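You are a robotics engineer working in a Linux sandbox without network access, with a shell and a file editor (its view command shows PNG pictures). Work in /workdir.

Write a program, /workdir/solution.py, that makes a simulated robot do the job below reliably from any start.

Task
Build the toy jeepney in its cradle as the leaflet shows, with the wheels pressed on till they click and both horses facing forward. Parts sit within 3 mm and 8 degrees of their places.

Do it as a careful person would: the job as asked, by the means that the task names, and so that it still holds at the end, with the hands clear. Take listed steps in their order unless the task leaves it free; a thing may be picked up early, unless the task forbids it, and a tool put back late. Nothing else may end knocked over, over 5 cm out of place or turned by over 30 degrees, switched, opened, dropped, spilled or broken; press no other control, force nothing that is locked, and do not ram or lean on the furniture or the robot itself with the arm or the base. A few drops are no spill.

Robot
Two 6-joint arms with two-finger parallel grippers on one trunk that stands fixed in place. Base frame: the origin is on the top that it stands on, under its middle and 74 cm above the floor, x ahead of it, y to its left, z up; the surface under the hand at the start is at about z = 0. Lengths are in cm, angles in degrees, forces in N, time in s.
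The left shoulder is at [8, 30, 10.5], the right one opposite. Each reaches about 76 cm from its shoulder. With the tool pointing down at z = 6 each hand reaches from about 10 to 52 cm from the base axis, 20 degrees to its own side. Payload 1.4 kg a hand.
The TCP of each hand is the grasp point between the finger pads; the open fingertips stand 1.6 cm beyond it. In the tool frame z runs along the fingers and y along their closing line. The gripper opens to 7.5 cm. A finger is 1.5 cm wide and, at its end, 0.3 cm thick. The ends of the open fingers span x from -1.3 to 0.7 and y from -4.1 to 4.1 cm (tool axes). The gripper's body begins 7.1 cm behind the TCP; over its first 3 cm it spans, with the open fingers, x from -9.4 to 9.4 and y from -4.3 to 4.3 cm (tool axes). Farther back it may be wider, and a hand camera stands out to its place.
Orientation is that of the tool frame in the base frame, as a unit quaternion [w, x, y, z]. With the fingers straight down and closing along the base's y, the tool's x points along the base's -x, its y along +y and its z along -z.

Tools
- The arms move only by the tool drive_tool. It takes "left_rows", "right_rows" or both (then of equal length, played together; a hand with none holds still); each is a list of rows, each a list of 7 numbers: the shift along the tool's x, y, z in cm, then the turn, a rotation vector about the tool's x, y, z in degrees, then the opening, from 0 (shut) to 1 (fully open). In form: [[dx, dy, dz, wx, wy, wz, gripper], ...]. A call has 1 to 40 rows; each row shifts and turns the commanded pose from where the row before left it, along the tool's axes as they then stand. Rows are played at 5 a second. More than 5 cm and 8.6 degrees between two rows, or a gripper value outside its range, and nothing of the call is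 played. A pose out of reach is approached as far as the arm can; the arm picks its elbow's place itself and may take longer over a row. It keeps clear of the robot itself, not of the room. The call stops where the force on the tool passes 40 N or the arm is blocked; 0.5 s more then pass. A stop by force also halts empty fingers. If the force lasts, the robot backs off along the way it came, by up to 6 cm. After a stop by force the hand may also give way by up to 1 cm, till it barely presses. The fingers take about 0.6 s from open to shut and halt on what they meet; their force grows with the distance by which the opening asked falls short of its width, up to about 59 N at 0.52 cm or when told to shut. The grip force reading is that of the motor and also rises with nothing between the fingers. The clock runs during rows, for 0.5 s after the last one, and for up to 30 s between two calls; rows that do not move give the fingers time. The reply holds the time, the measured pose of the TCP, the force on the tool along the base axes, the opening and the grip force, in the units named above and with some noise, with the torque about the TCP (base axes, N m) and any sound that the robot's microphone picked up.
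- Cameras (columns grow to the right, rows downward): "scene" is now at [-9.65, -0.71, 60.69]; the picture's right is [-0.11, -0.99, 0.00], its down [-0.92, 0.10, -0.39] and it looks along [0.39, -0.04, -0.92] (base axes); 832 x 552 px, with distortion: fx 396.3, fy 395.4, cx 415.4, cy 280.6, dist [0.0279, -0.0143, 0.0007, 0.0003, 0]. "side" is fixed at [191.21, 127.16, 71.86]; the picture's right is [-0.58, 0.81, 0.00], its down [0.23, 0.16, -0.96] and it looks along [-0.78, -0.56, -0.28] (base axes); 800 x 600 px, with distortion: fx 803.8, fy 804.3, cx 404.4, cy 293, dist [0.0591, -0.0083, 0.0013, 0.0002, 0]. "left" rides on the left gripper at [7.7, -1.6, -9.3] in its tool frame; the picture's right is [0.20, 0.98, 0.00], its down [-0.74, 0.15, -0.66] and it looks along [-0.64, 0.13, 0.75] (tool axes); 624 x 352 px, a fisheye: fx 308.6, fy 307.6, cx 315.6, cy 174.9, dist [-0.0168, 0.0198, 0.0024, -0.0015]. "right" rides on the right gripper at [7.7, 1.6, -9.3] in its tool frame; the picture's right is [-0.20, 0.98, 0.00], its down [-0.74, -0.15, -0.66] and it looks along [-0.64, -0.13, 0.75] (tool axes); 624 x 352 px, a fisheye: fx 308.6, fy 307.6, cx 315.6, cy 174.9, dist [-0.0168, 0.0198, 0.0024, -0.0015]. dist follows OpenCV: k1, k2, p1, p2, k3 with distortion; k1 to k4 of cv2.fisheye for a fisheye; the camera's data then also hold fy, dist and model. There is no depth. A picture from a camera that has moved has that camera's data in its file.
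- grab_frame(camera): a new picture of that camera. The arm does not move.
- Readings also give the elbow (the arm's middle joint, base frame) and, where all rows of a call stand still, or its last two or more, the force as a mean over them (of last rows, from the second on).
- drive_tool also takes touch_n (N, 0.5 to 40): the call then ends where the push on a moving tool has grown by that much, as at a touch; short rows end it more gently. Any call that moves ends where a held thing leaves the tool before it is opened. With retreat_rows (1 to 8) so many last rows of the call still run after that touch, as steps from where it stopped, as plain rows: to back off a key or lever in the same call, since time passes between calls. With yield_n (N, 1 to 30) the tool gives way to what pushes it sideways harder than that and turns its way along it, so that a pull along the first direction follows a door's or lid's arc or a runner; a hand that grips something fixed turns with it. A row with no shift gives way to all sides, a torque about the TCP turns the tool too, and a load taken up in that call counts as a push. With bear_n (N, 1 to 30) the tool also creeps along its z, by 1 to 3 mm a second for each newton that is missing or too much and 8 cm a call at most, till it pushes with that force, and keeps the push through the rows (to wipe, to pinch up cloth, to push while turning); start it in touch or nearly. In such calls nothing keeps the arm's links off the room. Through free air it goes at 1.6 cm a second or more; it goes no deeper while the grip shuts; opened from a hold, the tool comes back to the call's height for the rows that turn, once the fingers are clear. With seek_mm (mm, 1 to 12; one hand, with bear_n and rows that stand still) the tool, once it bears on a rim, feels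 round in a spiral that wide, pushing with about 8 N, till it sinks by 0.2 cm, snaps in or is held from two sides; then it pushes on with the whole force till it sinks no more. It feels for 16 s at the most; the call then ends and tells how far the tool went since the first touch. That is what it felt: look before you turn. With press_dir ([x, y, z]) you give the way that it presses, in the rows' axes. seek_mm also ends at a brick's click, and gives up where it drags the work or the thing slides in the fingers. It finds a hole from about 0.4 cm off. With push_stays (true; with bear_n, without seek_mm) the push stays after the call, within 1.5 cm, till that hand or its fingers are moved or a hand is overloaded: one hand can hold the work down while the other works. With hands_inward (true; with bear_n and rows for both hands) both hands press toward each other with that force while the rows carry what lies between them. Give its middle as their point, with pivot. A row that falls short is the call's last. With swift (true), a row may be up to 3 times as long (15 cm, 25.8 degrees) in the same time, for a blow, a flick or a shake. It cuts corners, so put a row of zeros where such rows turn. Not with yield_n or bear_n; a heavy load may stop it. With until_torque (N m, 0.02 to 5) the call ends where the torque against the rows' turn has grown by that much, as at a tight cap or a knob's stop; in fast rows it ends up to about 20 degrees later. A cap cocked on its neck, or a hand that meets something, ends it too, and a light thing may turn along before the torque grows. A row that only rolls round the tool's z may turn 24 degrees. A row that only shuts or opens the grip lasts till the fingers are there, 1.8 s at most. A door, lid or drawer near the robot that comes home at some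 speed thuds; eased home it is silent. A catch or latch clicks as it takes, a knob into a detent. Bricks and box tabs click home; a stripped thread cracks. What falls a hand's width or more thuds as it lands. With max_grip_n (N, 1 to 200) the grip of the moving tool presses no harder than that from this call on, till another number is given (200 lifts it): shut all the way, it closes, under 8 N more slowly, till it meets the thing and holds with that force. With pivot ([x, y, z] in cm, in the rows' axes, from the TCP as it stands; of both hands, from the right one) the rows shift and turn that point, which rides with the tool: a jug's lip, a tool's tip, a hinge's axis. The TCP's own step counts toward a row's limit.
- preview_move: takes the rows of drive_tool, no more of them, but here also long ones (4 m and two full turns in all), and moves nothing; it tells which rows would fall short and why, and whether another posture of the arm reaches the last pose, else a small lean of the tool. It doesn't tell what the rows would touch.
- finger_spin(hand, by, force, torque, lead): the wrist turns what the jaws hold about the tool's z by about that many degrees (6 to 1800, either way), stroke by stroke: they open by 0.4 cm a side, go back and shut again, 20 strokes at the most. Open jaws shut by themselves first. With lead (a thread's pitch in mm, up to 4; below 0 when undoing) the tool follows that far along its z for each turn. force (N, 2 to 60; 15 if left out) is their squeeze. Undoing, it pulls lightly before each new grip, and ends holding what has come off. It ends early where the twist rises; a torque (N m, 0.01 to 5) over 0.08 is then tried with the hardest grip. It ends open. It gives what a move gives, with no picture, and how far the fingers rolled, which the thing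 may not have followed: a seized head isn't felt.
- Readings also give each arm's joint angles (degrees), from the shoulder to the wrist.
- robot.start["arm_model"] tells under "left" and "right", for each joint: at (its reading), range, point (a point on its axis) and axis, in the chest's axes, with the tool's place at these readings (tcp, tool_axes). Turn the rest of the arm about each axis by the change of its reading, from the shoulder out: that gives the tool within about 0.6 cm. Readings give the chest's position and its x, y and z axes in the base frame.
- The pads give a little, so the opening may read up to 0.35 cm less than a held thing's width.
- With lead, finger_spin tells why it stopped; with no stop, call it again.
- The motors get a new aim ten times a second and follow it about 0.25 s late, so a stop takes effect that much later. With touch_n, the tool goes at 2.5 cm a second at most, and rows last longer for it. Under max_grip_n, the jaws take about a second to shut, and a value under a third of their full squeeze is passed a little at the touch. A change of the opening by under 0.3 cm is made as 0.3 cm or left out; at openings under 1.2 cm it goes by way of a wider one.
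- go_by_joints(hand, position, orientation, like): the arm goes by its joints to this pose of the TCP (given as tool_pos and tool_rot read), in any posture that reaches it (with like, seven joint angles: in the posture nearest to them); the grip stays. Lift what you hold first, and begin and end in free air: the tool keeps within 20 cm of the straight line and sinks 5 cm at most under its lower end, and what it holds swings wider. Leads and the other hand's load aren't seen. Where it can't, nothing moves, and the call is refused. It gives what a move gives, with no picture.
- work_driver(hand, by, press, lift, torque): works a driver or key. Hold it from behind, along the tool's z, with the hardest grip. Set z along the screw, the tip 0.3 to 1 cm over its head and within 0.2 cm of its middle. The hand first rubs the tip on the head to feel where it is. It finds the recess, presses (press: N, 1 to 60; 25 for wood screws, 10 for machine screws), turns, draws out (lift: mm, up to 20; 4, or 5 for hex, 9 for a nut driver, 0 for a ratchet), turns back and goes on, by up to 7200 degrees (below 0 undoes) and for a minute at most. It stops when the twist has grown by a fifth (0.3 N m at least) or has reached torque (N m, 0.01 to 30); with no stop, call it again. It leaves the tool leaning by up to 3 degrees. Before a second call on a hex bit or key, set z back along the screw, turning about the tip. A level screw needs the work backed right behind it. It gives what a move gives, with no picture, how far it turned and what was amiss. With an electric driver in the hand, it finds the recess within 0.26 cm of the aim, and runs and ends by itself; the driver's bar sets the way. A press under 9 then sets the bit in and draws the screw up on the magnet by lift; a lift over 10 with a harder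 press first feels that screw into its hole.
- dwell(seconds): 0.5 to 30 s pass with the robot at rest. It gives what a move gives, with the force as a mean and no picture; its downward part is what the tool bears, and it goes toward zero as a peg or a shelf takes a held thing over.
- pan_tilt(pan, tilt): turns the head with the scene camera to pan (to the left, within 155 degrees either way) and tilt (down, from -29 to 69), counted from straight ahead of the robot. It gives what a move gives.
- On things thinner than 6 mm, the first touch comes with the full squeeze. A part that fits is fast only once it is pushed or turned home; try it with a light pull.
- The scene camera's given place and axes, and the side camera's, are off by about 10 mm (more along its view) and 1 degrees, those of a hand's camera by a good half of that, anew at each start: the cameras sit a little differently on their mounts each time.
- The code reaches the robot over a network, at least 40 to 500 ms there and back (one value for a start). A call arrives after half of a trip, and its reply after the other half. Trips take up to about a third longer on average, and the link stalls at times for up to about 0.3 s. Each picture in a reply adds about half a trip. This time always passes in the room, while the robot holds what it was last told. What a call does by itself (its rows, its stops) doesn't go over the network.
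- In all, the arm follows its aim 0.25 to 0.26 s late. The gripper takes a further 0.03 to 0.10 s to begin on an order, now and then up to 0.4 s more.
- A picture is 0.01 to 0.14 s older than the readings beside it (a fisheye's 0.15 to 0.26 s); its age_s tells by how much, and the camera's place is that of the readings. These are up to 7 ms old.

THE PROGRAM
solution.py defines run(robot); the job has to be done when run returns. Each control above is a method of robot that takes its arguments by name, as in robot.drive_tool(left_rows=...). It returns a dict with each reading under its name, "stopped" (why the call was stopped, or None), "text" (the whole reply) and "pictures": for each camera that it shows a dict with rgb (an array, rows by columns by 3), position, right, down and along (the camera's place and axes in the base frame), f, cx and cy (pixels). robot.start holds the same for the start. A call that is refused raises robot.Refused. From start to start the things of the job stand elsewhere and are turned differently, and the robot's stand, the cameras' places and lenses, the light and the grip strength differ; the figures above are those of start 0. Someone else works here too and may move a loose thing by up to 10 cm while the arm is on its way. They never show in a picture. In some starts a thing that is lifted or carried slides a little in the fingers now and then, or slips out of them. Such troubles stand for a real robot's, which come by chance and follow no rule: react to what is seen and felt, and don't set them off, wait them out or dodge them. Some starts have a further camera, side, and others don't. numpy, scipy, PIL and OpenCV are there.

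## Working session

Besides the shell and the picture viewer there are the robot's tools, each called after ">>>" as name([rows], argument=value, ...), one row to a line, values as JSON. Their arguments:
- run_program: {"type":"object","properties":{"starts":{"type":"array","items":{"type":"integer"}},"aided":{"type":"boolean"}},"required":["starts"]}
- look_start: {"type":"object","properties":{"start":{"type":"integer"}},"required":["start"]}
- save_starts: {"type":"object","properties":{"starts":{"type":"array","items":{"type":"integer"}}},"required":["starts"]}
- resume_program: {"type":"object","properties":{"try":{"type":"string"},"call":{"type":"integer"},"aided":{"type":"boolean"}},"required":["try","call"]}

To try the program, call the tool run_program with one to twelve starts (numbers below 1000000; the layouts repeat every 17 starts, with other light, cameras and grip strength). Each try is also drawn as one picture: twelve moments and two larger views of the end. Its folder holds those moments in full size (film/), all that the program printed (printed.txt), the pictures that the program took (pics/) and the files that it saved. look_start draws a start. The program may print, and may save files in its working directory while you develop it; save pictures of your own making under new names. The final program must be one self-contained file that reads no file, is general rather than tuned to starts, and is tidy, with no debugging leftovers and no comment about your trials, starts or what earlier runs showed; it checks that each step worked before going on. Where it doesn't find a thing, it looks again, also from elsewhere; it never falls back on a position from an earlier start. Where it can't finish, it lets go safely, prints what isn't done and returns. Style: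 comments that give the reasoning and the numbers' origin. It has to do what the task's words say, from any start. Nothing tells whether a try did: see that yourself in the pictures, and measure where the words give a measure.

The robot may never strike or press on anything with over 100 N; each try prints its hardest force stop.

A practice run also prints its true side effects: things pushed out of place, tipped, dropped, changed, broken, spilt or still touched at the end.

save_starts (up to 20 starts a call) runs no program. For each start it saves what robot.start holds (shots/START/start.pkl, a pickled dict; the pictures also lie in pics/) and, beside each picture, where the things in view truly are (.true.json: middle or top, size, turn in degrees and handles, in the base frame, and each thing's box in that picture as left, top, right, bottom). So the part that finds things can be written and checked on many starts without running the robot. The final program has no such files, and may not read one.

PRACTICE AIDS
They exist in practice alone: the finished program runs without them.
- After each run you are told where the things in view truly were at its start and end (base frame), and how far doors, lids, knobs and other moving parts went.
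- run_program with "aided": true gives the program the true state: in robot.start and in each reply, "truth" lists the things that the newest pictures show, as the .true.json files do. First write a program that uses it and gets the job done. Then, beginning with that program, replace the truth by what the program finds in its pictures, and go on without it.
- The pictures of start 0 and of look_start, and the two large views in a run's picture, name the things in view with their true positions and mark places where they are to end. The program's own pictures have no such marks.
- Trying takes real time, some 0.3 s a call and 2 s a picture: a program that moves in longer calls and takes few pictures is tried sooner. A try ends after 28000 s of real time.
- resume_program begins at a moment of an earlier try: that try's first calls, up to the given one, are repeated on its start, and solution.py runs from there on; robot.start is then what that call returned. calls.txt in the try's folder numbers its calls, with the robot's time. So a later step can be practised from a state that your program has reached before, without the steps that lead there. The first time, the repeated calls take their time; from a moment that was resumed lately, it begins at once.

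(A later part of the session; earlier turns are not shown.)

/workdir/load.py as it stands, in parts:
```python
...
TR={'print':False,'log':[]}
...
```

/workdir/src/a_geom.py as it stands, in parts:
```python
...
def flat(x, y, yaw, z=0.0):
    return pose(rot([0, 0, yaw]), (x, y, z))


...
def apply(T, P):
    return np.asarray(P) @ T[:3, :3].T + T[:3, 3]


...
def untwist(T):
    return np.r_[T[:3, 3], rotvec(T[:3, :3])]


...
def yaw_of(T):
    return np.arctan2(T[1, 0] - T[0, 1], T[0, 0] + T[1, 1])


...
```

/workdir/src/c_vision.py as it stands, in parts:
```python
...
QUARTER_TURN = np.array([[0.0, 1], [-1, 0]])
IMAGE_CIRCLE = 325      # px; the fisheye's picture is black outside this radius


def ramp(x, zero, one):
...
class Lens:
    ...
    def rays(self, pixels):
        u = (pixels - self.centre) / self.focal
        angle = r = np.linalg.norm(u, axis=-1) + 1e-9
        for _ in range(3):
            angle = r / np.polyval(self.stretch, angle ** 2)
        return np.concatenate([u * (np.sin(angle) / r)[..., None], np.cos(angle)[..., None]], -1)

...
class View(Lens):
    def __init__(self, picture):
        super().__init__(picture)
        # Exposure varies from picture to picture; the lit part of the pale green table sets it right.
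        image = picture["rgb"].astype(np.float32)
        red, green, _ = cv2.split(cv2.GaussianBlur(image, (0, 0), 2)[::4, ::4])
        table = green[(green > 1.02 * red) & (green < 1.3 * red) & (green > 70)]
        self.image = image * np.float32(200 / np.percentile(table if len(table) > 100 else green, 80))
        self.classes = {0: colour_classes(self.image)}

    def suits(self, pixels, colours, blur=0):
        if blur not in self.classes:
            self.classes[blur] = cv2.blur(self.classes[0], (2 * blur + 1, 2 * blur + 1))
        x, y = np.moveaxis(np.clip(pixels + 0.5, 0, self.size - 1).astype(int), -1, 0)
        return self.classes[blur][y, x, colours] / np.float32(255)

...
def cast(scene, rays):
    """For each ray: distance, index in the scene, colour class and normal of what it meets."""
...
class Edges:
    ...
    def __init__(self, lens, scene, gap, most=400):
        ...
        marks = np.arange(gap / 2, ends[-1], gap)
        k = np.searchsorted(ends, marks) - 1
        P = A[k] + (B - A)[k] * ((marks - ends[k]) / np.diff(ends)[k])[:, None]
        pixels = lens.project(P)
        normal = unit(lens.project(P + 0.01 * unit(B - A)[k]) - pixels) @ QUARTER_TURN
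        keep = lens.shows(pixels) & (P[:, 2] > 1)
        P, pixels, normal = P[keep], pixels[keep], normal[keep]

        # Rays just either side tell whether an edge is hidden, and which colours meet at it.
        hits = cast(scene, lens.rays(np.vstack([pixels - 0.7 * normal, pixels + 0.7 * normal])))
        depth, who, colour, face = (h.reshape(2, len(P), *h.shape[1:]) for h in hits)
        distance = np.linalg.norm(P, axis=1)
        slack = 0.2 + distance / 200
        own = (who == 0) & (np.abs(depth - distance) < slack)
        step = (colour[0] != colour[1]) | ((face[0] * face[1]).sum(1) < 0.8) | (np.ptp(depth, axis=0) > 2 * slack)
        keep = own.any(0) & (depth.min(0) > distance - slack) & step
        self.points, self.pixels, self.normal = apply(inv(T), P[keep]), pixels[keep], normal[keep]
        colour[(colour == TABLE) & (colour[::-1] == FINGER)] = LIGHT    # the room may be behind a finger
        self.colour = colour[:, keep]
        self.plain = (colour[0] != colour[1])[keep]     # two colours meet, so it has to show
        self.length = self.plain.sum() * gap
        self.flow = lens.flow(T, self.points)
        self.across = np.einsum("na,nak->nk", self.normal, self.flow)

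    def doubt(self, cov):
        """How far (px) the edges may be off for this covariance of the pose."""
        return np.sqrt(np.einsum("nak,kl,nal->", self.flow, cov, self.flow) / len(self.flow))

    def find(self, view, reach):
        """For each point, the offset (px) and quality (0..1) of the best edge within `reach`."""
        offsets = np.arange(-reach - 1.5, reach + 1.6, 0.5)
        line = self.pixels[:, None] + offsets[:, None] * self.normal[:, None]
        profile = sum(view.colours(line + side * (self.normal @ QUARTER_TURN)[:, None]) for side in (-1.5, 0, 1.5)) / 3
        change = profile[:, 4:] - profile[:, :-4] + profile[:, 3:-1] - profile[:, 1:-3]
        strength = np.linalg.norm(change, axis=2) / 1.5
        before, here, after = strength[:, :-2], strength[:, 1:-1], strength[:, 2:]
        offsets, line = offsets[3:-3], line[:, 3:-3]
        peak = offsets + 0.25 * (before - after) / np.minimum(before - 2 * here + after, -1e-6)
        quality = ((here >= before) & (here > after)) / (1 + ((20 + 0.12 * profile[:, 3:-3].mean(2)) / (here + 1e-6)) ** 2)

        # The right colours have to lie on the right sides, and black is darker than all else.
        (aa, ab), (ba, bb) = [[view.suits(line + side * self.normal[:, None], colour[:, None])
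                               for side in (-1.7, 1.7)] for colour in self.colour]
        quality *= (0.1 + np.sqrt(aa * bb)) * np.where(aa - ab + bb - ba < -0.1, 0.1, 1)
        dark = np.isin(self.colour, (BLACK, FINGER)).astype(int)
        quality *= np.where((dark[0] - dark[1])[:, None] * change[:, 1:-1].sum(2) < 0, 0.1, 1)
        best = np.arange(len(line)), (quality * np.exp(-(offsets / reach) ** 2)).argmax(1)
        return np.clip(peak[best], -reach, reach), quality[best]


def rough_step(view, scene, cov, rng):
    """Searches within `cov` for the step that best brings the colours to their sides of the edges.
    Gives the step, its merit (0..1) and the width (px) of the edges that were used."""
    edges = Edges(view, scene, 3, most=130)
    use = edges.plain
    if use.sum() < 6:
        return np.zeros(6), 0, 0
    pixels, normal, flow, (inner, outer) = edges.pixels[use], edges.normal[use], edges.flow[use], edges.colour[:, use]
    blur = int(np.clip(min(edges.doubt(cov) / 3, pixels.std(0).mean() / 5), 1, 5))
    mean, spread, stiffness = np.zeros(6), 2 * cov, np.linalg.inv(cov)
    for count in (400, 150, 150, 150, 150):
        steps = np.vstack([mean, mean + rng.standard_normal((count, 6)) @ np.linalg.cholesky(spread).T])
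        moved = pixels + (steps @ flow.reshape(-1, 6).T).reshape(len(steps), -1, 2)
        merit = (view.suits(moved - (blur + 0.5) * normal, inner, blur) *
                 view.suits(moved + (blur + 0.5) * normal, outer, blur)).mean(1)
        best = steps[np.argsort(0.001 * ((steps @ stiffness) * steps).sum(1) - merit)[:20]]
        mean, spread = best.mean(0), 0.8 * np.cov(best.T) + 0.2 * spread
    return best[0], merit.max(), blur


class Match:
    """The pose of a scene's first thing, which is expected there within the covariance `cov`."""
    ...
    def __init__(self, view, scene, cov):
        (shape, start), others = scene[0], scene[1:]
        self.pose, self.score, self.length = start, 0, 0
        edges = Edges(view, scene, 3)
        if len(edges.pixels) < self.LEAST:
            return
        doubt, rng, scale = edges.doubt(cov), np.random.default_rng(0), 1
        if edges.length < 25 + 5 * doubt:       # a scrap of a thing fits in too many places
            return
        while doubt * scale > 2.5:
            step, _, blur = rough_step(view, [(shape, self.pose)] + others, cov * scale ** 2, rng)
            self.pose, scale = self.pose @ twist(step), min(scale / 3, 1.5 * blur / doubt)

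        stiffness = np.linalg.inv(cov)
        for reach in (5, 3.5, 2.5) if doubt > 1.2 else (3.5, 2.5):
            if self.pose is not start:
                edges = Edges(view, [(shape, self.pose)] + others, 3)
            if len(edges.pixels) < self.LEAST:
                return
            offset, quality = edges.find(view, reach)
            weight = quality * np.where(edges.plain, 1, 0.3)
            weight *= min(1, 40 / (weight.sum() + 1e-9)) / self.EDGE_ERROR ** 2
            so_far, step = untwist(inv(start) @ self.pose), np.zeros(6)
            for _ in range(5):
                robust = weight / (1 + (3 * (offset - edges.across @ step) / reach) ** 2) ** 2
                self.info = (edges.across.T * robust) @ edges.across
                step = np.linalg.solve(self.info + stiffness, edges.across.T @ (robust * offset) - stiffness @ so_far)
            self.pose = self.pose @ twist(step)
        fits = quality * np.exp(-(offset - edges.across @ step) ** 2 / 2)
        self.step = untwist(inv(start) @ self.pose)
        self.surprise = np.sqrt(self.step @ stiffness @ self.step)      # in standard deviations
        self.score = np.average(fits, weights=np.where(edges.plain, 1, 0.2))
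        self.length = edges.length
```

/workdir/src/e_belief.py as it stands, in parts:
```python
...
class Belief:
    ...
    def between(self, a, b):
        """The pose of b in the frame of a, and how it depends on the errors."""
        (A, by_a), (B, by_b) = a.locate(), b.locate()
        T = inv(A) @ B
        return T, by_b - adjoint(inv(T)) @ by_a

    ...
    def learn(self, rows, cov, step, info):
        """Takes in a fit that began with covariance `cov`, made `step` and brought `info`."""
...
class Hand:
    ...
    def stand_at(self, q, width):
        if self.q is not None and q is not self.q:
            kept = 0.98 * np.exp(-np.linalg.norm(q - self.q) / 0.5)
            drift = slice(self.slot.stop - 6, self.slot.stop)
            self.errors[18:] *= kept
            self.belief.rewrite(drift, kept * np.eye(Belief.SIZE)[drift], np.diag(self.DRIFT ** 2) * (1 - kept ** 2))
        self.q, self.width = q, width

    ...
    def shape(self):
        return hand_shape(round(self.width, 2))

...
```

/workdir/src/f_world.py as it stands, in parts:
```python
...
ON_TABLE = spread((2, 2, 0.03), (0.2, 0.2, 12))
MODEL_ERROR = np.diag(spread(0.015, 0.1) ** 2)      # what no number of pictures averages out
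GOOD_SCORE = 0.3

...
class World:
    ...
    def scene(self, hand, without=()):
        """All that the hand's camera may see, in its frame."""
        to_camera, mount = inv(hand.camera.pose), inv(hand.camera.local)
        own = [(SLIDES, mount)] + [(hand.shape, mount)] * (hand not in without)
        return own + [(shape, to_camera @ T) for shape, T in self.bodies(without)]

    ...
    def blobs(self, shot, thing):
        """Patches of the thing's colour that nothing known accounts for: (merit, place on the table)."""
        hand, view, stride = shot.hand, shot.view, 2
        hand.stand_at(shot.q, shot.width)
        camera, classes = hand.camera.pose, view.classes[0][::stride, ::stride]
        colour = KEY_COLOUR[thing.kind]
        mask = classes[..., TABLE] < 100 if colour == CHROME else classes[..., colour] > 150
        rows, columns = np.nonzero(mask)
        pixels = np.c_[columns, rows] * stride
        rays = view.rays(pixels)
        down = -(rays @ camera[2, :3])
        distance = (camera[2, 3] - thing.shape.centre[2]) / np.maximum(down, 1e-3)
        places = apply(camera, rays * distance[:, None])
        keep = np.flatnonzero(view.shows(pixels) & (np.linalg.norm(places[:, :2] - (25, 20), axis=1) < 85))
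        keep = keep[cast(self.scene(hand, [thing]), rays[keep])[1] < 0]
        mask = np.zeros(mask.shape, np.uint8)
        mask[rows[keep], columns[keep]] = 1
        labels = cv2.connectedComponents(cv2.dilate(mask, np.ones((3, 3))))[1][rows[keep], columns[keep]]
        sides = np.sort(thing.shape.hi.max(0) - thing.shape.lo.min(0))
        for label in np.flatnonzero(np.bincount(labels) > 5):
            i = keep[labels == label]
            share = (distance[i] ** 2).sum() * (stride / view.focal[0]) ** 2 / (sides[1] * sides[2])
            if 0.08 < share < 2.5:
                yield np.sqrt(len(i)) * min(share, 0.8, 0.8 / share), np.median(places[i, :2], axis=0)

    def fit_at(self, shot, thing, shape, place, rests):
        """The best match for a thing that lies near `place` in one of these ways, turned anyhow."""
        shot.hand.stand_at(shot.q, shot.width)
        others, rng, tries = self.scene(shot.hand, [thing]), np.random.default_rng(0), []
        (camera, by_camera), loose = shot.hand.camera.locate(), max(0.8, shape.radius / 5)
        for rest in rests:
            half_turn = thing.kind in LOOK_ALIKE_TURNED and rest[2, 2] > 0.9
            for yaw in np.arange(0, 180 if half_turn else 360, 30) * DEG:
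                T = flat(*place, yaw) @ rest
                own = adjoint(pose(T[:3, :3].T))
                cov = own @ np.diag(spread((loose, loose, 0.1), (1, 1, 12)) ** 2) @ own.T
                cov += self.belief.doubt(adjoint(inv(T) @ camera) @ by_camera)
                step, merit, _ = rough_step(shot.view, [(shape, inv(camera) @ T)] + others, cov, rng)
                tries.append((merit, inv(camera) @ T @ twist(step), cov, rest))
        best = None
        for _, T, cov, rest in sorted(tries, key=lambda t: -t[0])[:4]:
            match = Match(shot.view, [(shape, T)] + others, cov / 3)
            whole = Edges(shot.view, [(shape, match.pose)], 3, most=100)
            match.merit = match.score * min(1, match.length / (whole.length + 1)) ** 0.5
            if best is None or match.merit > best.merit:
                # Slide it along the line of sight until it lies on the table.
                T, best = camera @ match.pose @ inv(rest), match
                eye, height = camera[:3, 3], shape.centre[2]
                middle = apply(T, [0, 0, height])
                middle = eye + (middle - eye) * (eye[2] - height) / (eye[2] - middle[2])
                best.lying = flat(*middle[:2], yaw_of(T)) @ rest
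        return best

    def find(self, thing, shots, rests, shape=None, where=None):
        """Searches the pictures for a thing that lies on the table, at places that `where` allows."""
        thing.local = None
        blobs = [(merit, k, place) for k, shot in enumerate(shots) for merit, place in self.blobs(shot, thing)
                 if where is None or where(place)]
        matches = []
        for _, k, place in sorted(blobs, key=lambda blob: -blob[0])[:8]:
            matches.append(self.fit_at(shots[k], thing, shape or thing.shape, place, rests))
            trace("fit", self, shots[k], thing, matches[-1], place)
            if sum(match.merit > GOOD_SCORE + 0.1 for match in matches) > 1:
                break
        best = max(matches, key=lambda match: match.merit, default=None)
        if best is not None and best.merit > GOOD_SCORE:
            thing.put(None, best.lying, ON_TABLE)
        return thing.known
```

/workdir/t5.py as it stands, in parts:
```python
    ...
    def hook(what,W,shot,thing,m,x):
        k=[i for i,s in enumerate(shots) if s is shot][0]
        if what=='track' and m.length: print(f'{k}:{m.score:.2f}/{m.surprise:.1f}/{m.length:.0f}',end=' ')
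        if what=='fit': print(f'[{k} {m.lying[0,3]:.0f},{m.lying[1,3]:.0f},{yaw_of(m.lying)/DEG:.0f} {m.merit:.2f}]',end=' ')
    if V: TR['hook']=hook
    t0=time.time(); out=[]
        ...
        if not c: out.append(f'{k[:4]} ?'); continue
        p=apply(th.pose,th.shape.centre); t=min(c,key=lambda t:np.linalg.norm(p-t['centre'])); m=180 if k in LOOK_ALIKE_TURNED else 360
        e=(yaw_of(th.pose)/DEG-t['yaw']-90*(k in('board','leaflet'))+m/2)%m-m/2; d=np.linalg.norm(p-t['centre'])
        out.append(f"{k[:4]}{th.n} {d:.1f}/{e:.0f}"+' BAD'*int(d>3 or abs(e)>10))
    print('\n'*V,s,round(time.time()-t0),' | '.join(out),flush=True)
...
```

View /workdir/v/m.jpg

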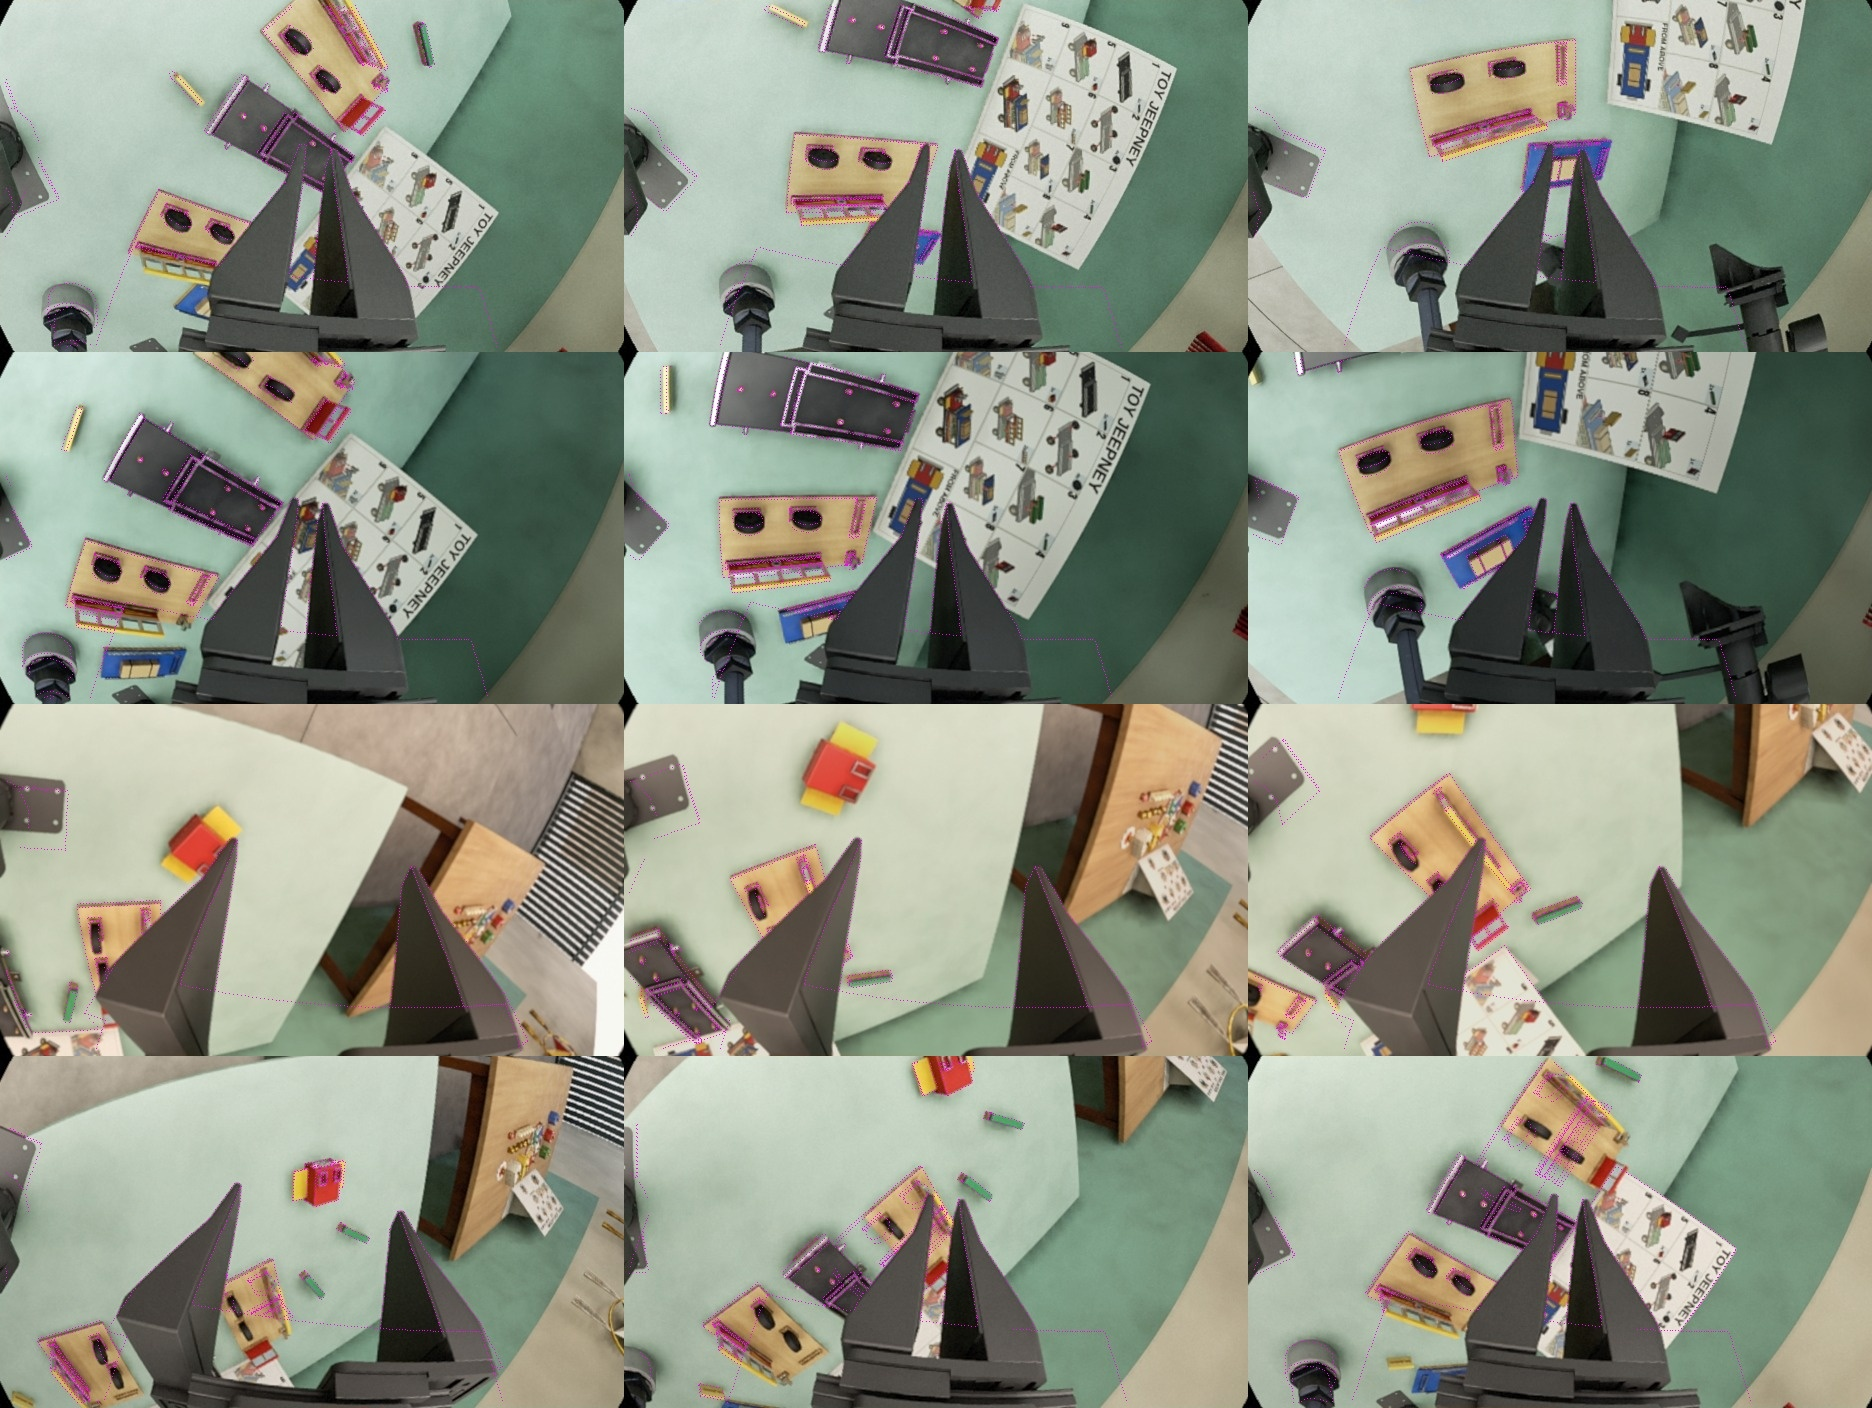

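```bash
cd /workdir && python - <<'E'
s=open('src/c_vision.py').read()
a=s.index('        # Exposure varies'); b=s.index('        self.classes = {0')
s=s[:a]+'''        # Exposure and colour cast vary; the lit part of the pale green table sets them right.
        image = picture["rgb"].astype(np.float32)
        spots = cv2.GaussianBlur(image, (0, 0), 2)[::4, ::4].reshape(-1, 3)
        red, green, blue = spots.T
        table = spots[(green > 1.01 * np.maximum(red, blue)) & (green < 1.3 * red) & (green > 70)]
        if len(table) > 100:
            lit = np.median(table[table[:, 1] >= np.percentile(table[:, 1], 60)], axis=0)
            image *= (200 / lit[1] * np.clip(TABLE_TINT * lit[1] / lit, 0.9, 1.1)).astype(np.float32)
        self.image = image
'''+s[b:]
s=s.replace('''outside this radius
''','''outside this radius
TABLE_TINT = np.array([0.91, 1, 0.92])
''')
a=s.index('        # Rays just either side'); b=s.index('        self.flow = lens.flow')
s=s[:a]+'''        # Rays just either side tell whether an edge is hidden, and which colours meet at it.
        def beside(offset):
            hits = cast(scene, lens.rays(np.vstack([pixels - offset * normal, pixels + offset * normal])))
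            return (h.reshape(2, len(pixels), *h.shape[1:]) for h in hits)
        depth, who, colour, face = beside(0.7)
        distance = np.linalg.norm(P, axis=1)
        slack = 0.2 + distance / 200
        own = (who == 0) & (np.abs(depth - distance) < slack)
        step = (colour[0] != colour[1]) | ((face[0] * face[1]).sum(1) < 0.8) | (np.ptp(depth, axis=0) > 2 * slack)
        keep = own.any(0) & (depth.min(0) > distance - slack) & step
        self.points, pixels, normal, colour = apply(inv(T), P[keep]), pixels[keep], normal[keep], colour[:, keep]

        # Creases may not show at all, thin stripes blur and chrome takes any colour: they count less.
        _, _, farther, _ = beside(2.5)
        self.plain = colour[0] != colour[1]
        broad = (farther == colour).all(0) & ~np.isin(colour, (CHROME, ANY)).any(0)
        self.trust = np.where(self.plain, np.where(broad, 1, 0.35), 0.12)
        self.length = self.trust.sum() * gap
        colour[(colour == TABLE) & (colour[::-1] == FINGER)] = LIGHT    # the room may be behind a finger
        self.pixels, self.normal, self.colour = pixels, normal, colour
'''+s[b:]
s=s.replace("(20 + 0.12 * profile","(10 + 0.06 * profile").replace("for side in (-1.7, 1.7)] for colour","for side in (-2, 2)] for colour")
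s=s.replace("weight = quality * np.where(edges.plain, 1, 0.3)","weight = quality * np.sqrt(edges.trust)").replace("weights=np.where(edges.plain, 1, 0.2)","weights=edges.trust")
s=s.replace('''        merit = (view.suits(moved - (blur + 0.5) * normal, inner, blur) *
                 view.suits(moved + (blur + 0.5) * normal, outer, blur)).mean(1)''','''        merit = (view.suits(moved - (blur + 0.5) * normal, inner, blur) *
                 view.suits(moved + (blur + 0.5) * normal, outer, blur)) @ edges.trust[use] / edges.trust[use].sum()''')
s=s.replace('''        self.length = edges.length
''','''        self.length = edges.length

    @property
    def evidence(self):
        """Edges that are laid anywhere on a busy picture score up to about 0.25."""
        return (self.score - 0.25) * np.sqrt(self.length)
''')
s=s.replace("edges.length < 25 + 5 * doubt","edges.length < 15 + 4 * doubt")
open('src/c_vision.py','w').write(s)
s=open('src/f_world.py').read()
a=s.index('        best = None\n'); b=s.index('    def find(')
s=s[:a]+'''        matches = []
        for _, T, cov, rest in sorted(tries, key=lambda t: -t[0])[:4]:
            match = Match(shot.view, [(shape, T)] + others, cov / 3)
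            T = camera @ match.pose @ inv(rest)
            eye, middle = camera[:3, 3], camera[:3] @ match.pose @ [*shape.centre, 1]
            middle = eye + (middle - eye) * (eye[2] - apply(rest, shape.centre)[2]) / (eye[2] - middle[2])
            match.shot, match.lying = shot, flat(*middle[:2], yaw_of(T)) @ rest
            matches.append(match)
        return max(matches, key=lambda match: match.evidence)

'''+s[b:]
a=s.index('            if sum(match.merit')
s=s[:a]+'''            if sum(match.score > 0.5 for match in matches) > 1:
                break
        best = max(matches, key=lambda match: match.evidence, default=None)
        if best is None or best.score < GOOD_SCORE or best.evidence < 1:
            return False
        thing.put(None, best.lying, ON_TABLE)
        best.shot.hand.stand_at(best.shot.q, best.shot.width)
        T, rows = self.belief.between(best.shot.hand.camera, thing)
        cov, info = self.belief.doubt(rows) + MODEL_ERROR, best.info / 4
        step = np.linalg.solve(np.linalg.inv(cov) + info, info @ untwist(inv(T) @ best.pose))
        self.belief.learn(rows, cov, step, info)
        return True
'''
s=s.replace('''        keep = keep[cast(self.scene(hand, [thing]), rays[keep])[1] < 0]
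''','''        expected = cast(self.scene(hand, [thing]), rays[keep])[2]
        keep = keep[(expected == TABLE) | ((expected == WOOD) & (colour not in (WOOD, CHROME)))]
''')
s=s.replace("GOOD_SCORE = 0.3","GOOD_SCORE = 0.35")
open('src/f_world.py','w').write(s)
s=open('t5.py').read().replace("{m.merit:.2f}","{m.score:.2f}/{m.evidence:.1f}").replace('''out.append(f"{k[:4]}{th.n} ''','''out.append(f"{k[:4]}{th.n} {SC.get(id(th),0):.2f} ''').replace("    if V: TR['hook']=hook","""    SC={}
    def hook2(what,W,shot,thing,m,x):
        if V: hook(what,W,shot,thing,m,x)
        if what=='fit': SC[id(thing)]=max(SC.get(id(thing),0),m.score)
    TR['hook']=hook2""").replace("p-t['centre'])); m=","p-t['centre'])); p[2]=t['centre'][2]; m=")
open('t5.py','w').write(s)
E
export OMP_NUM_THREADS=1 OPENBLAS_NUM_THREADS=1; (python t5.py 0 1 2 3 4 5 6 7 > o1.txt 2>&1 &  python t5.py 8 9 11 12 13 14 15 16 > o2.txt 2>&1; wait); cat o1.txt o2.txt
```

```text
 0 18 chas4 0.62 0.5/0 | boar4 0.73 0.7/1 | boar4 0.71 0.5/1 | leaf3 1.00 0.9/1 | roof MISSING | bonn3 0.77 1.0/0 | benc4 0.95 0.8/1 | benc3 0.97 0.7/1 | sign2 0.52 24.5/-86 BAD
 1 16 chas4 0.75 1.4/-1 | boar4 0.76 1.2/-2 | boar4 0.63 1.9/-1 | leaf4 1.01 1.3/-1 | roof3 0.61 2.3/-1 | bonn3 0.75 0.4/-1 | benc3 0.99 0.8/-2 | benc3 1.00 0.5/-2 | sign4 0.92 1.7/-2
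 2 20 chas4 0.72 0.4/0 | boar4 0.61 0.5/1 | boar4 0.71 0.4/0 | leaf4 0.99 0.3/-1 | roof4 0.64 0.4/-0 | bonn3 0.81 0.4/1 | benc3 0.69 0.5/-1 | benc3 1.01 0.4/1 | sign1 0.41 13.1/70 BAD
 3 20 chas4 0.67 1.0/-0 | boar4 0.56 1.0/-0 | boar4 0.58 1.2/-1 | leaf4 0.68 1.4/-0 | roof3 0.50 1.4/-0 | bonn4 0.72 0.7/-1 | benc3 0.70 0.8/-0 | benc3 0.64 0.7/-0 | sign4 0.92 0.9/0
 4 17 chas4 0.73 0.3/-0 | boar4 0.59 0.3/-0 | boar4 0.63 0.4/-0 | leaf ? | roof3 0.70 0.4/0 | bonn2 0.66 0.2/-0 | benc3 0.83 0.2/-1 | benc2 0.82 0.2/-0 | sign2 0.74 0.2/7
 5 15 chas4 0.71 0.3/1 | boar4 0.63 0.5/0 | boar4 0.71 0.2/1 | leaf ? | roof4 0.60 0.3/0 | bonn3 0.78 0.3/1 | benc3 0.83 0.4/1 | benc3 0.95 0.5/0 | sign4 0.98 0.5/1
 6 19 chas4 0.63 0.9/0 | boar4 0.79 1.0/0 | boar4 0.62 1.0/0 | leaf4 0.68 0.5/0 | roof3 0.62 1.0/-0 | bonn4 0.81 1.0/-0 | benc3 0.85 0.8/0 | benc3 0.90 1.0/-1 | sign2 0.77 1.0/-0
 7 21 chas4 0.61 1.7/-1 | boar4 0.69 1.6/-1 | boar4 0.58 1.9/0 | leaf ? | roof2 0.43 1.9/-0 | bonn3 0.81 1.3/-1 | benc4 0.88 1.4/-0 | benc4 0.76 1.7/-0 | sign2 0.38 37.6/-60 BAD
 8 14 chas4 0.73 0.2/0 | boar4 0.66 0.2/1 | boar4 0.56 0.3/1 | leaf3 1.03 0.4/1 | roof3 0.50 0.1/1 | bonn3 0.69 0.3/1 | benc3 0.85 0.2/0 | benc3 0.82 0.3/0 | sign3 0.92 0.2/0
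 9 17 chas4 0.68 0.4/-0 | boar4 0.57 0.4/0 | boar4 0.63 0.5/-0 | leaf ? | roof3 0.55 0.7/-0 | bonn2 0.65 0.3/0 | benc3 0.75 0.3/0 | benc3 0.63 0.1/-0 | sign4 0.88 0.5/-0
 11 22 chas3 0.67 0.7/-0 | boar4 0.59 0.9/0 | boar4 0.57 0.8/0 | leaf4 1.02 0.7/-1 | roof2 0.59 0.9/-0 | bonn3 0.77 0.2/0 | benc3 0.93 0.5/-1 | benc3 0.89 0.2/-1 | sign2 0.80 0.8/-0
 12 20 chas4 0.66 0.4/-0 | boar4 0.75 0.3/-0 | boar4 0.70 0.3/-0 | leaf4 0.97 0.6/-1 | roof4 0.52 0.2/-0 | bonn4 0.81 0.6/-0 | benc2 0.92 0.5/-0 | benc3 0.88 0.5/-0 | sign4 0.94 0.2/0
 13 15 chas4 0.71 0.5/0 | boar4 0.55 0.6/0 | boar4 0.54 0.5/-0 | leaf ? | roof2 0.60 0.3/1 | bonn3 0.75 0.5/-0 | benc3 0.90 0.4/1 | benc3 0.78 0.3/0 | sign1 0.64 55.7/71 BAD
 14 16 chas4 0.61 1.0/-1 | boar4 0.67 1.0/-1 | boar4 0.72 1.1/-1 | leaf4 0.95 1.3/-0 | roof1 0.46 3.4/179 BAD | bonn4 0.72 0.6/-2 | benc2 0.96 1.2/-1 | benc4 0.98 0.7/-0 | sign4 0.86 0.9/-1
 15 21 chas4 0.68 0.2/0 | boar4 0.61 0.1/-0 | boar4 0.66 0.2/0 | leaf4 0.76 0.5/0 | roof2 0.51 0.2/0 | bonn3 0.72 0.3/-1 | benc2 0.79 0.3/0 | benc4 0.73 0.3/-0 | sign4 1.04 0.3/0
 16 23 chas4 0.70 0.8/-0 | boar3 0.60 0.8/-0 | boar4 0.77 0.9/-0 | leaf3 0.61 0.9/-0 | roof3 0.51 1.1/-0 | bonn3 0.68 0.5/-0 | benc3 0.90 0.4/-0 | benc3 0.70 0.5/0 | sign3 0.93 0.8/-0
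```

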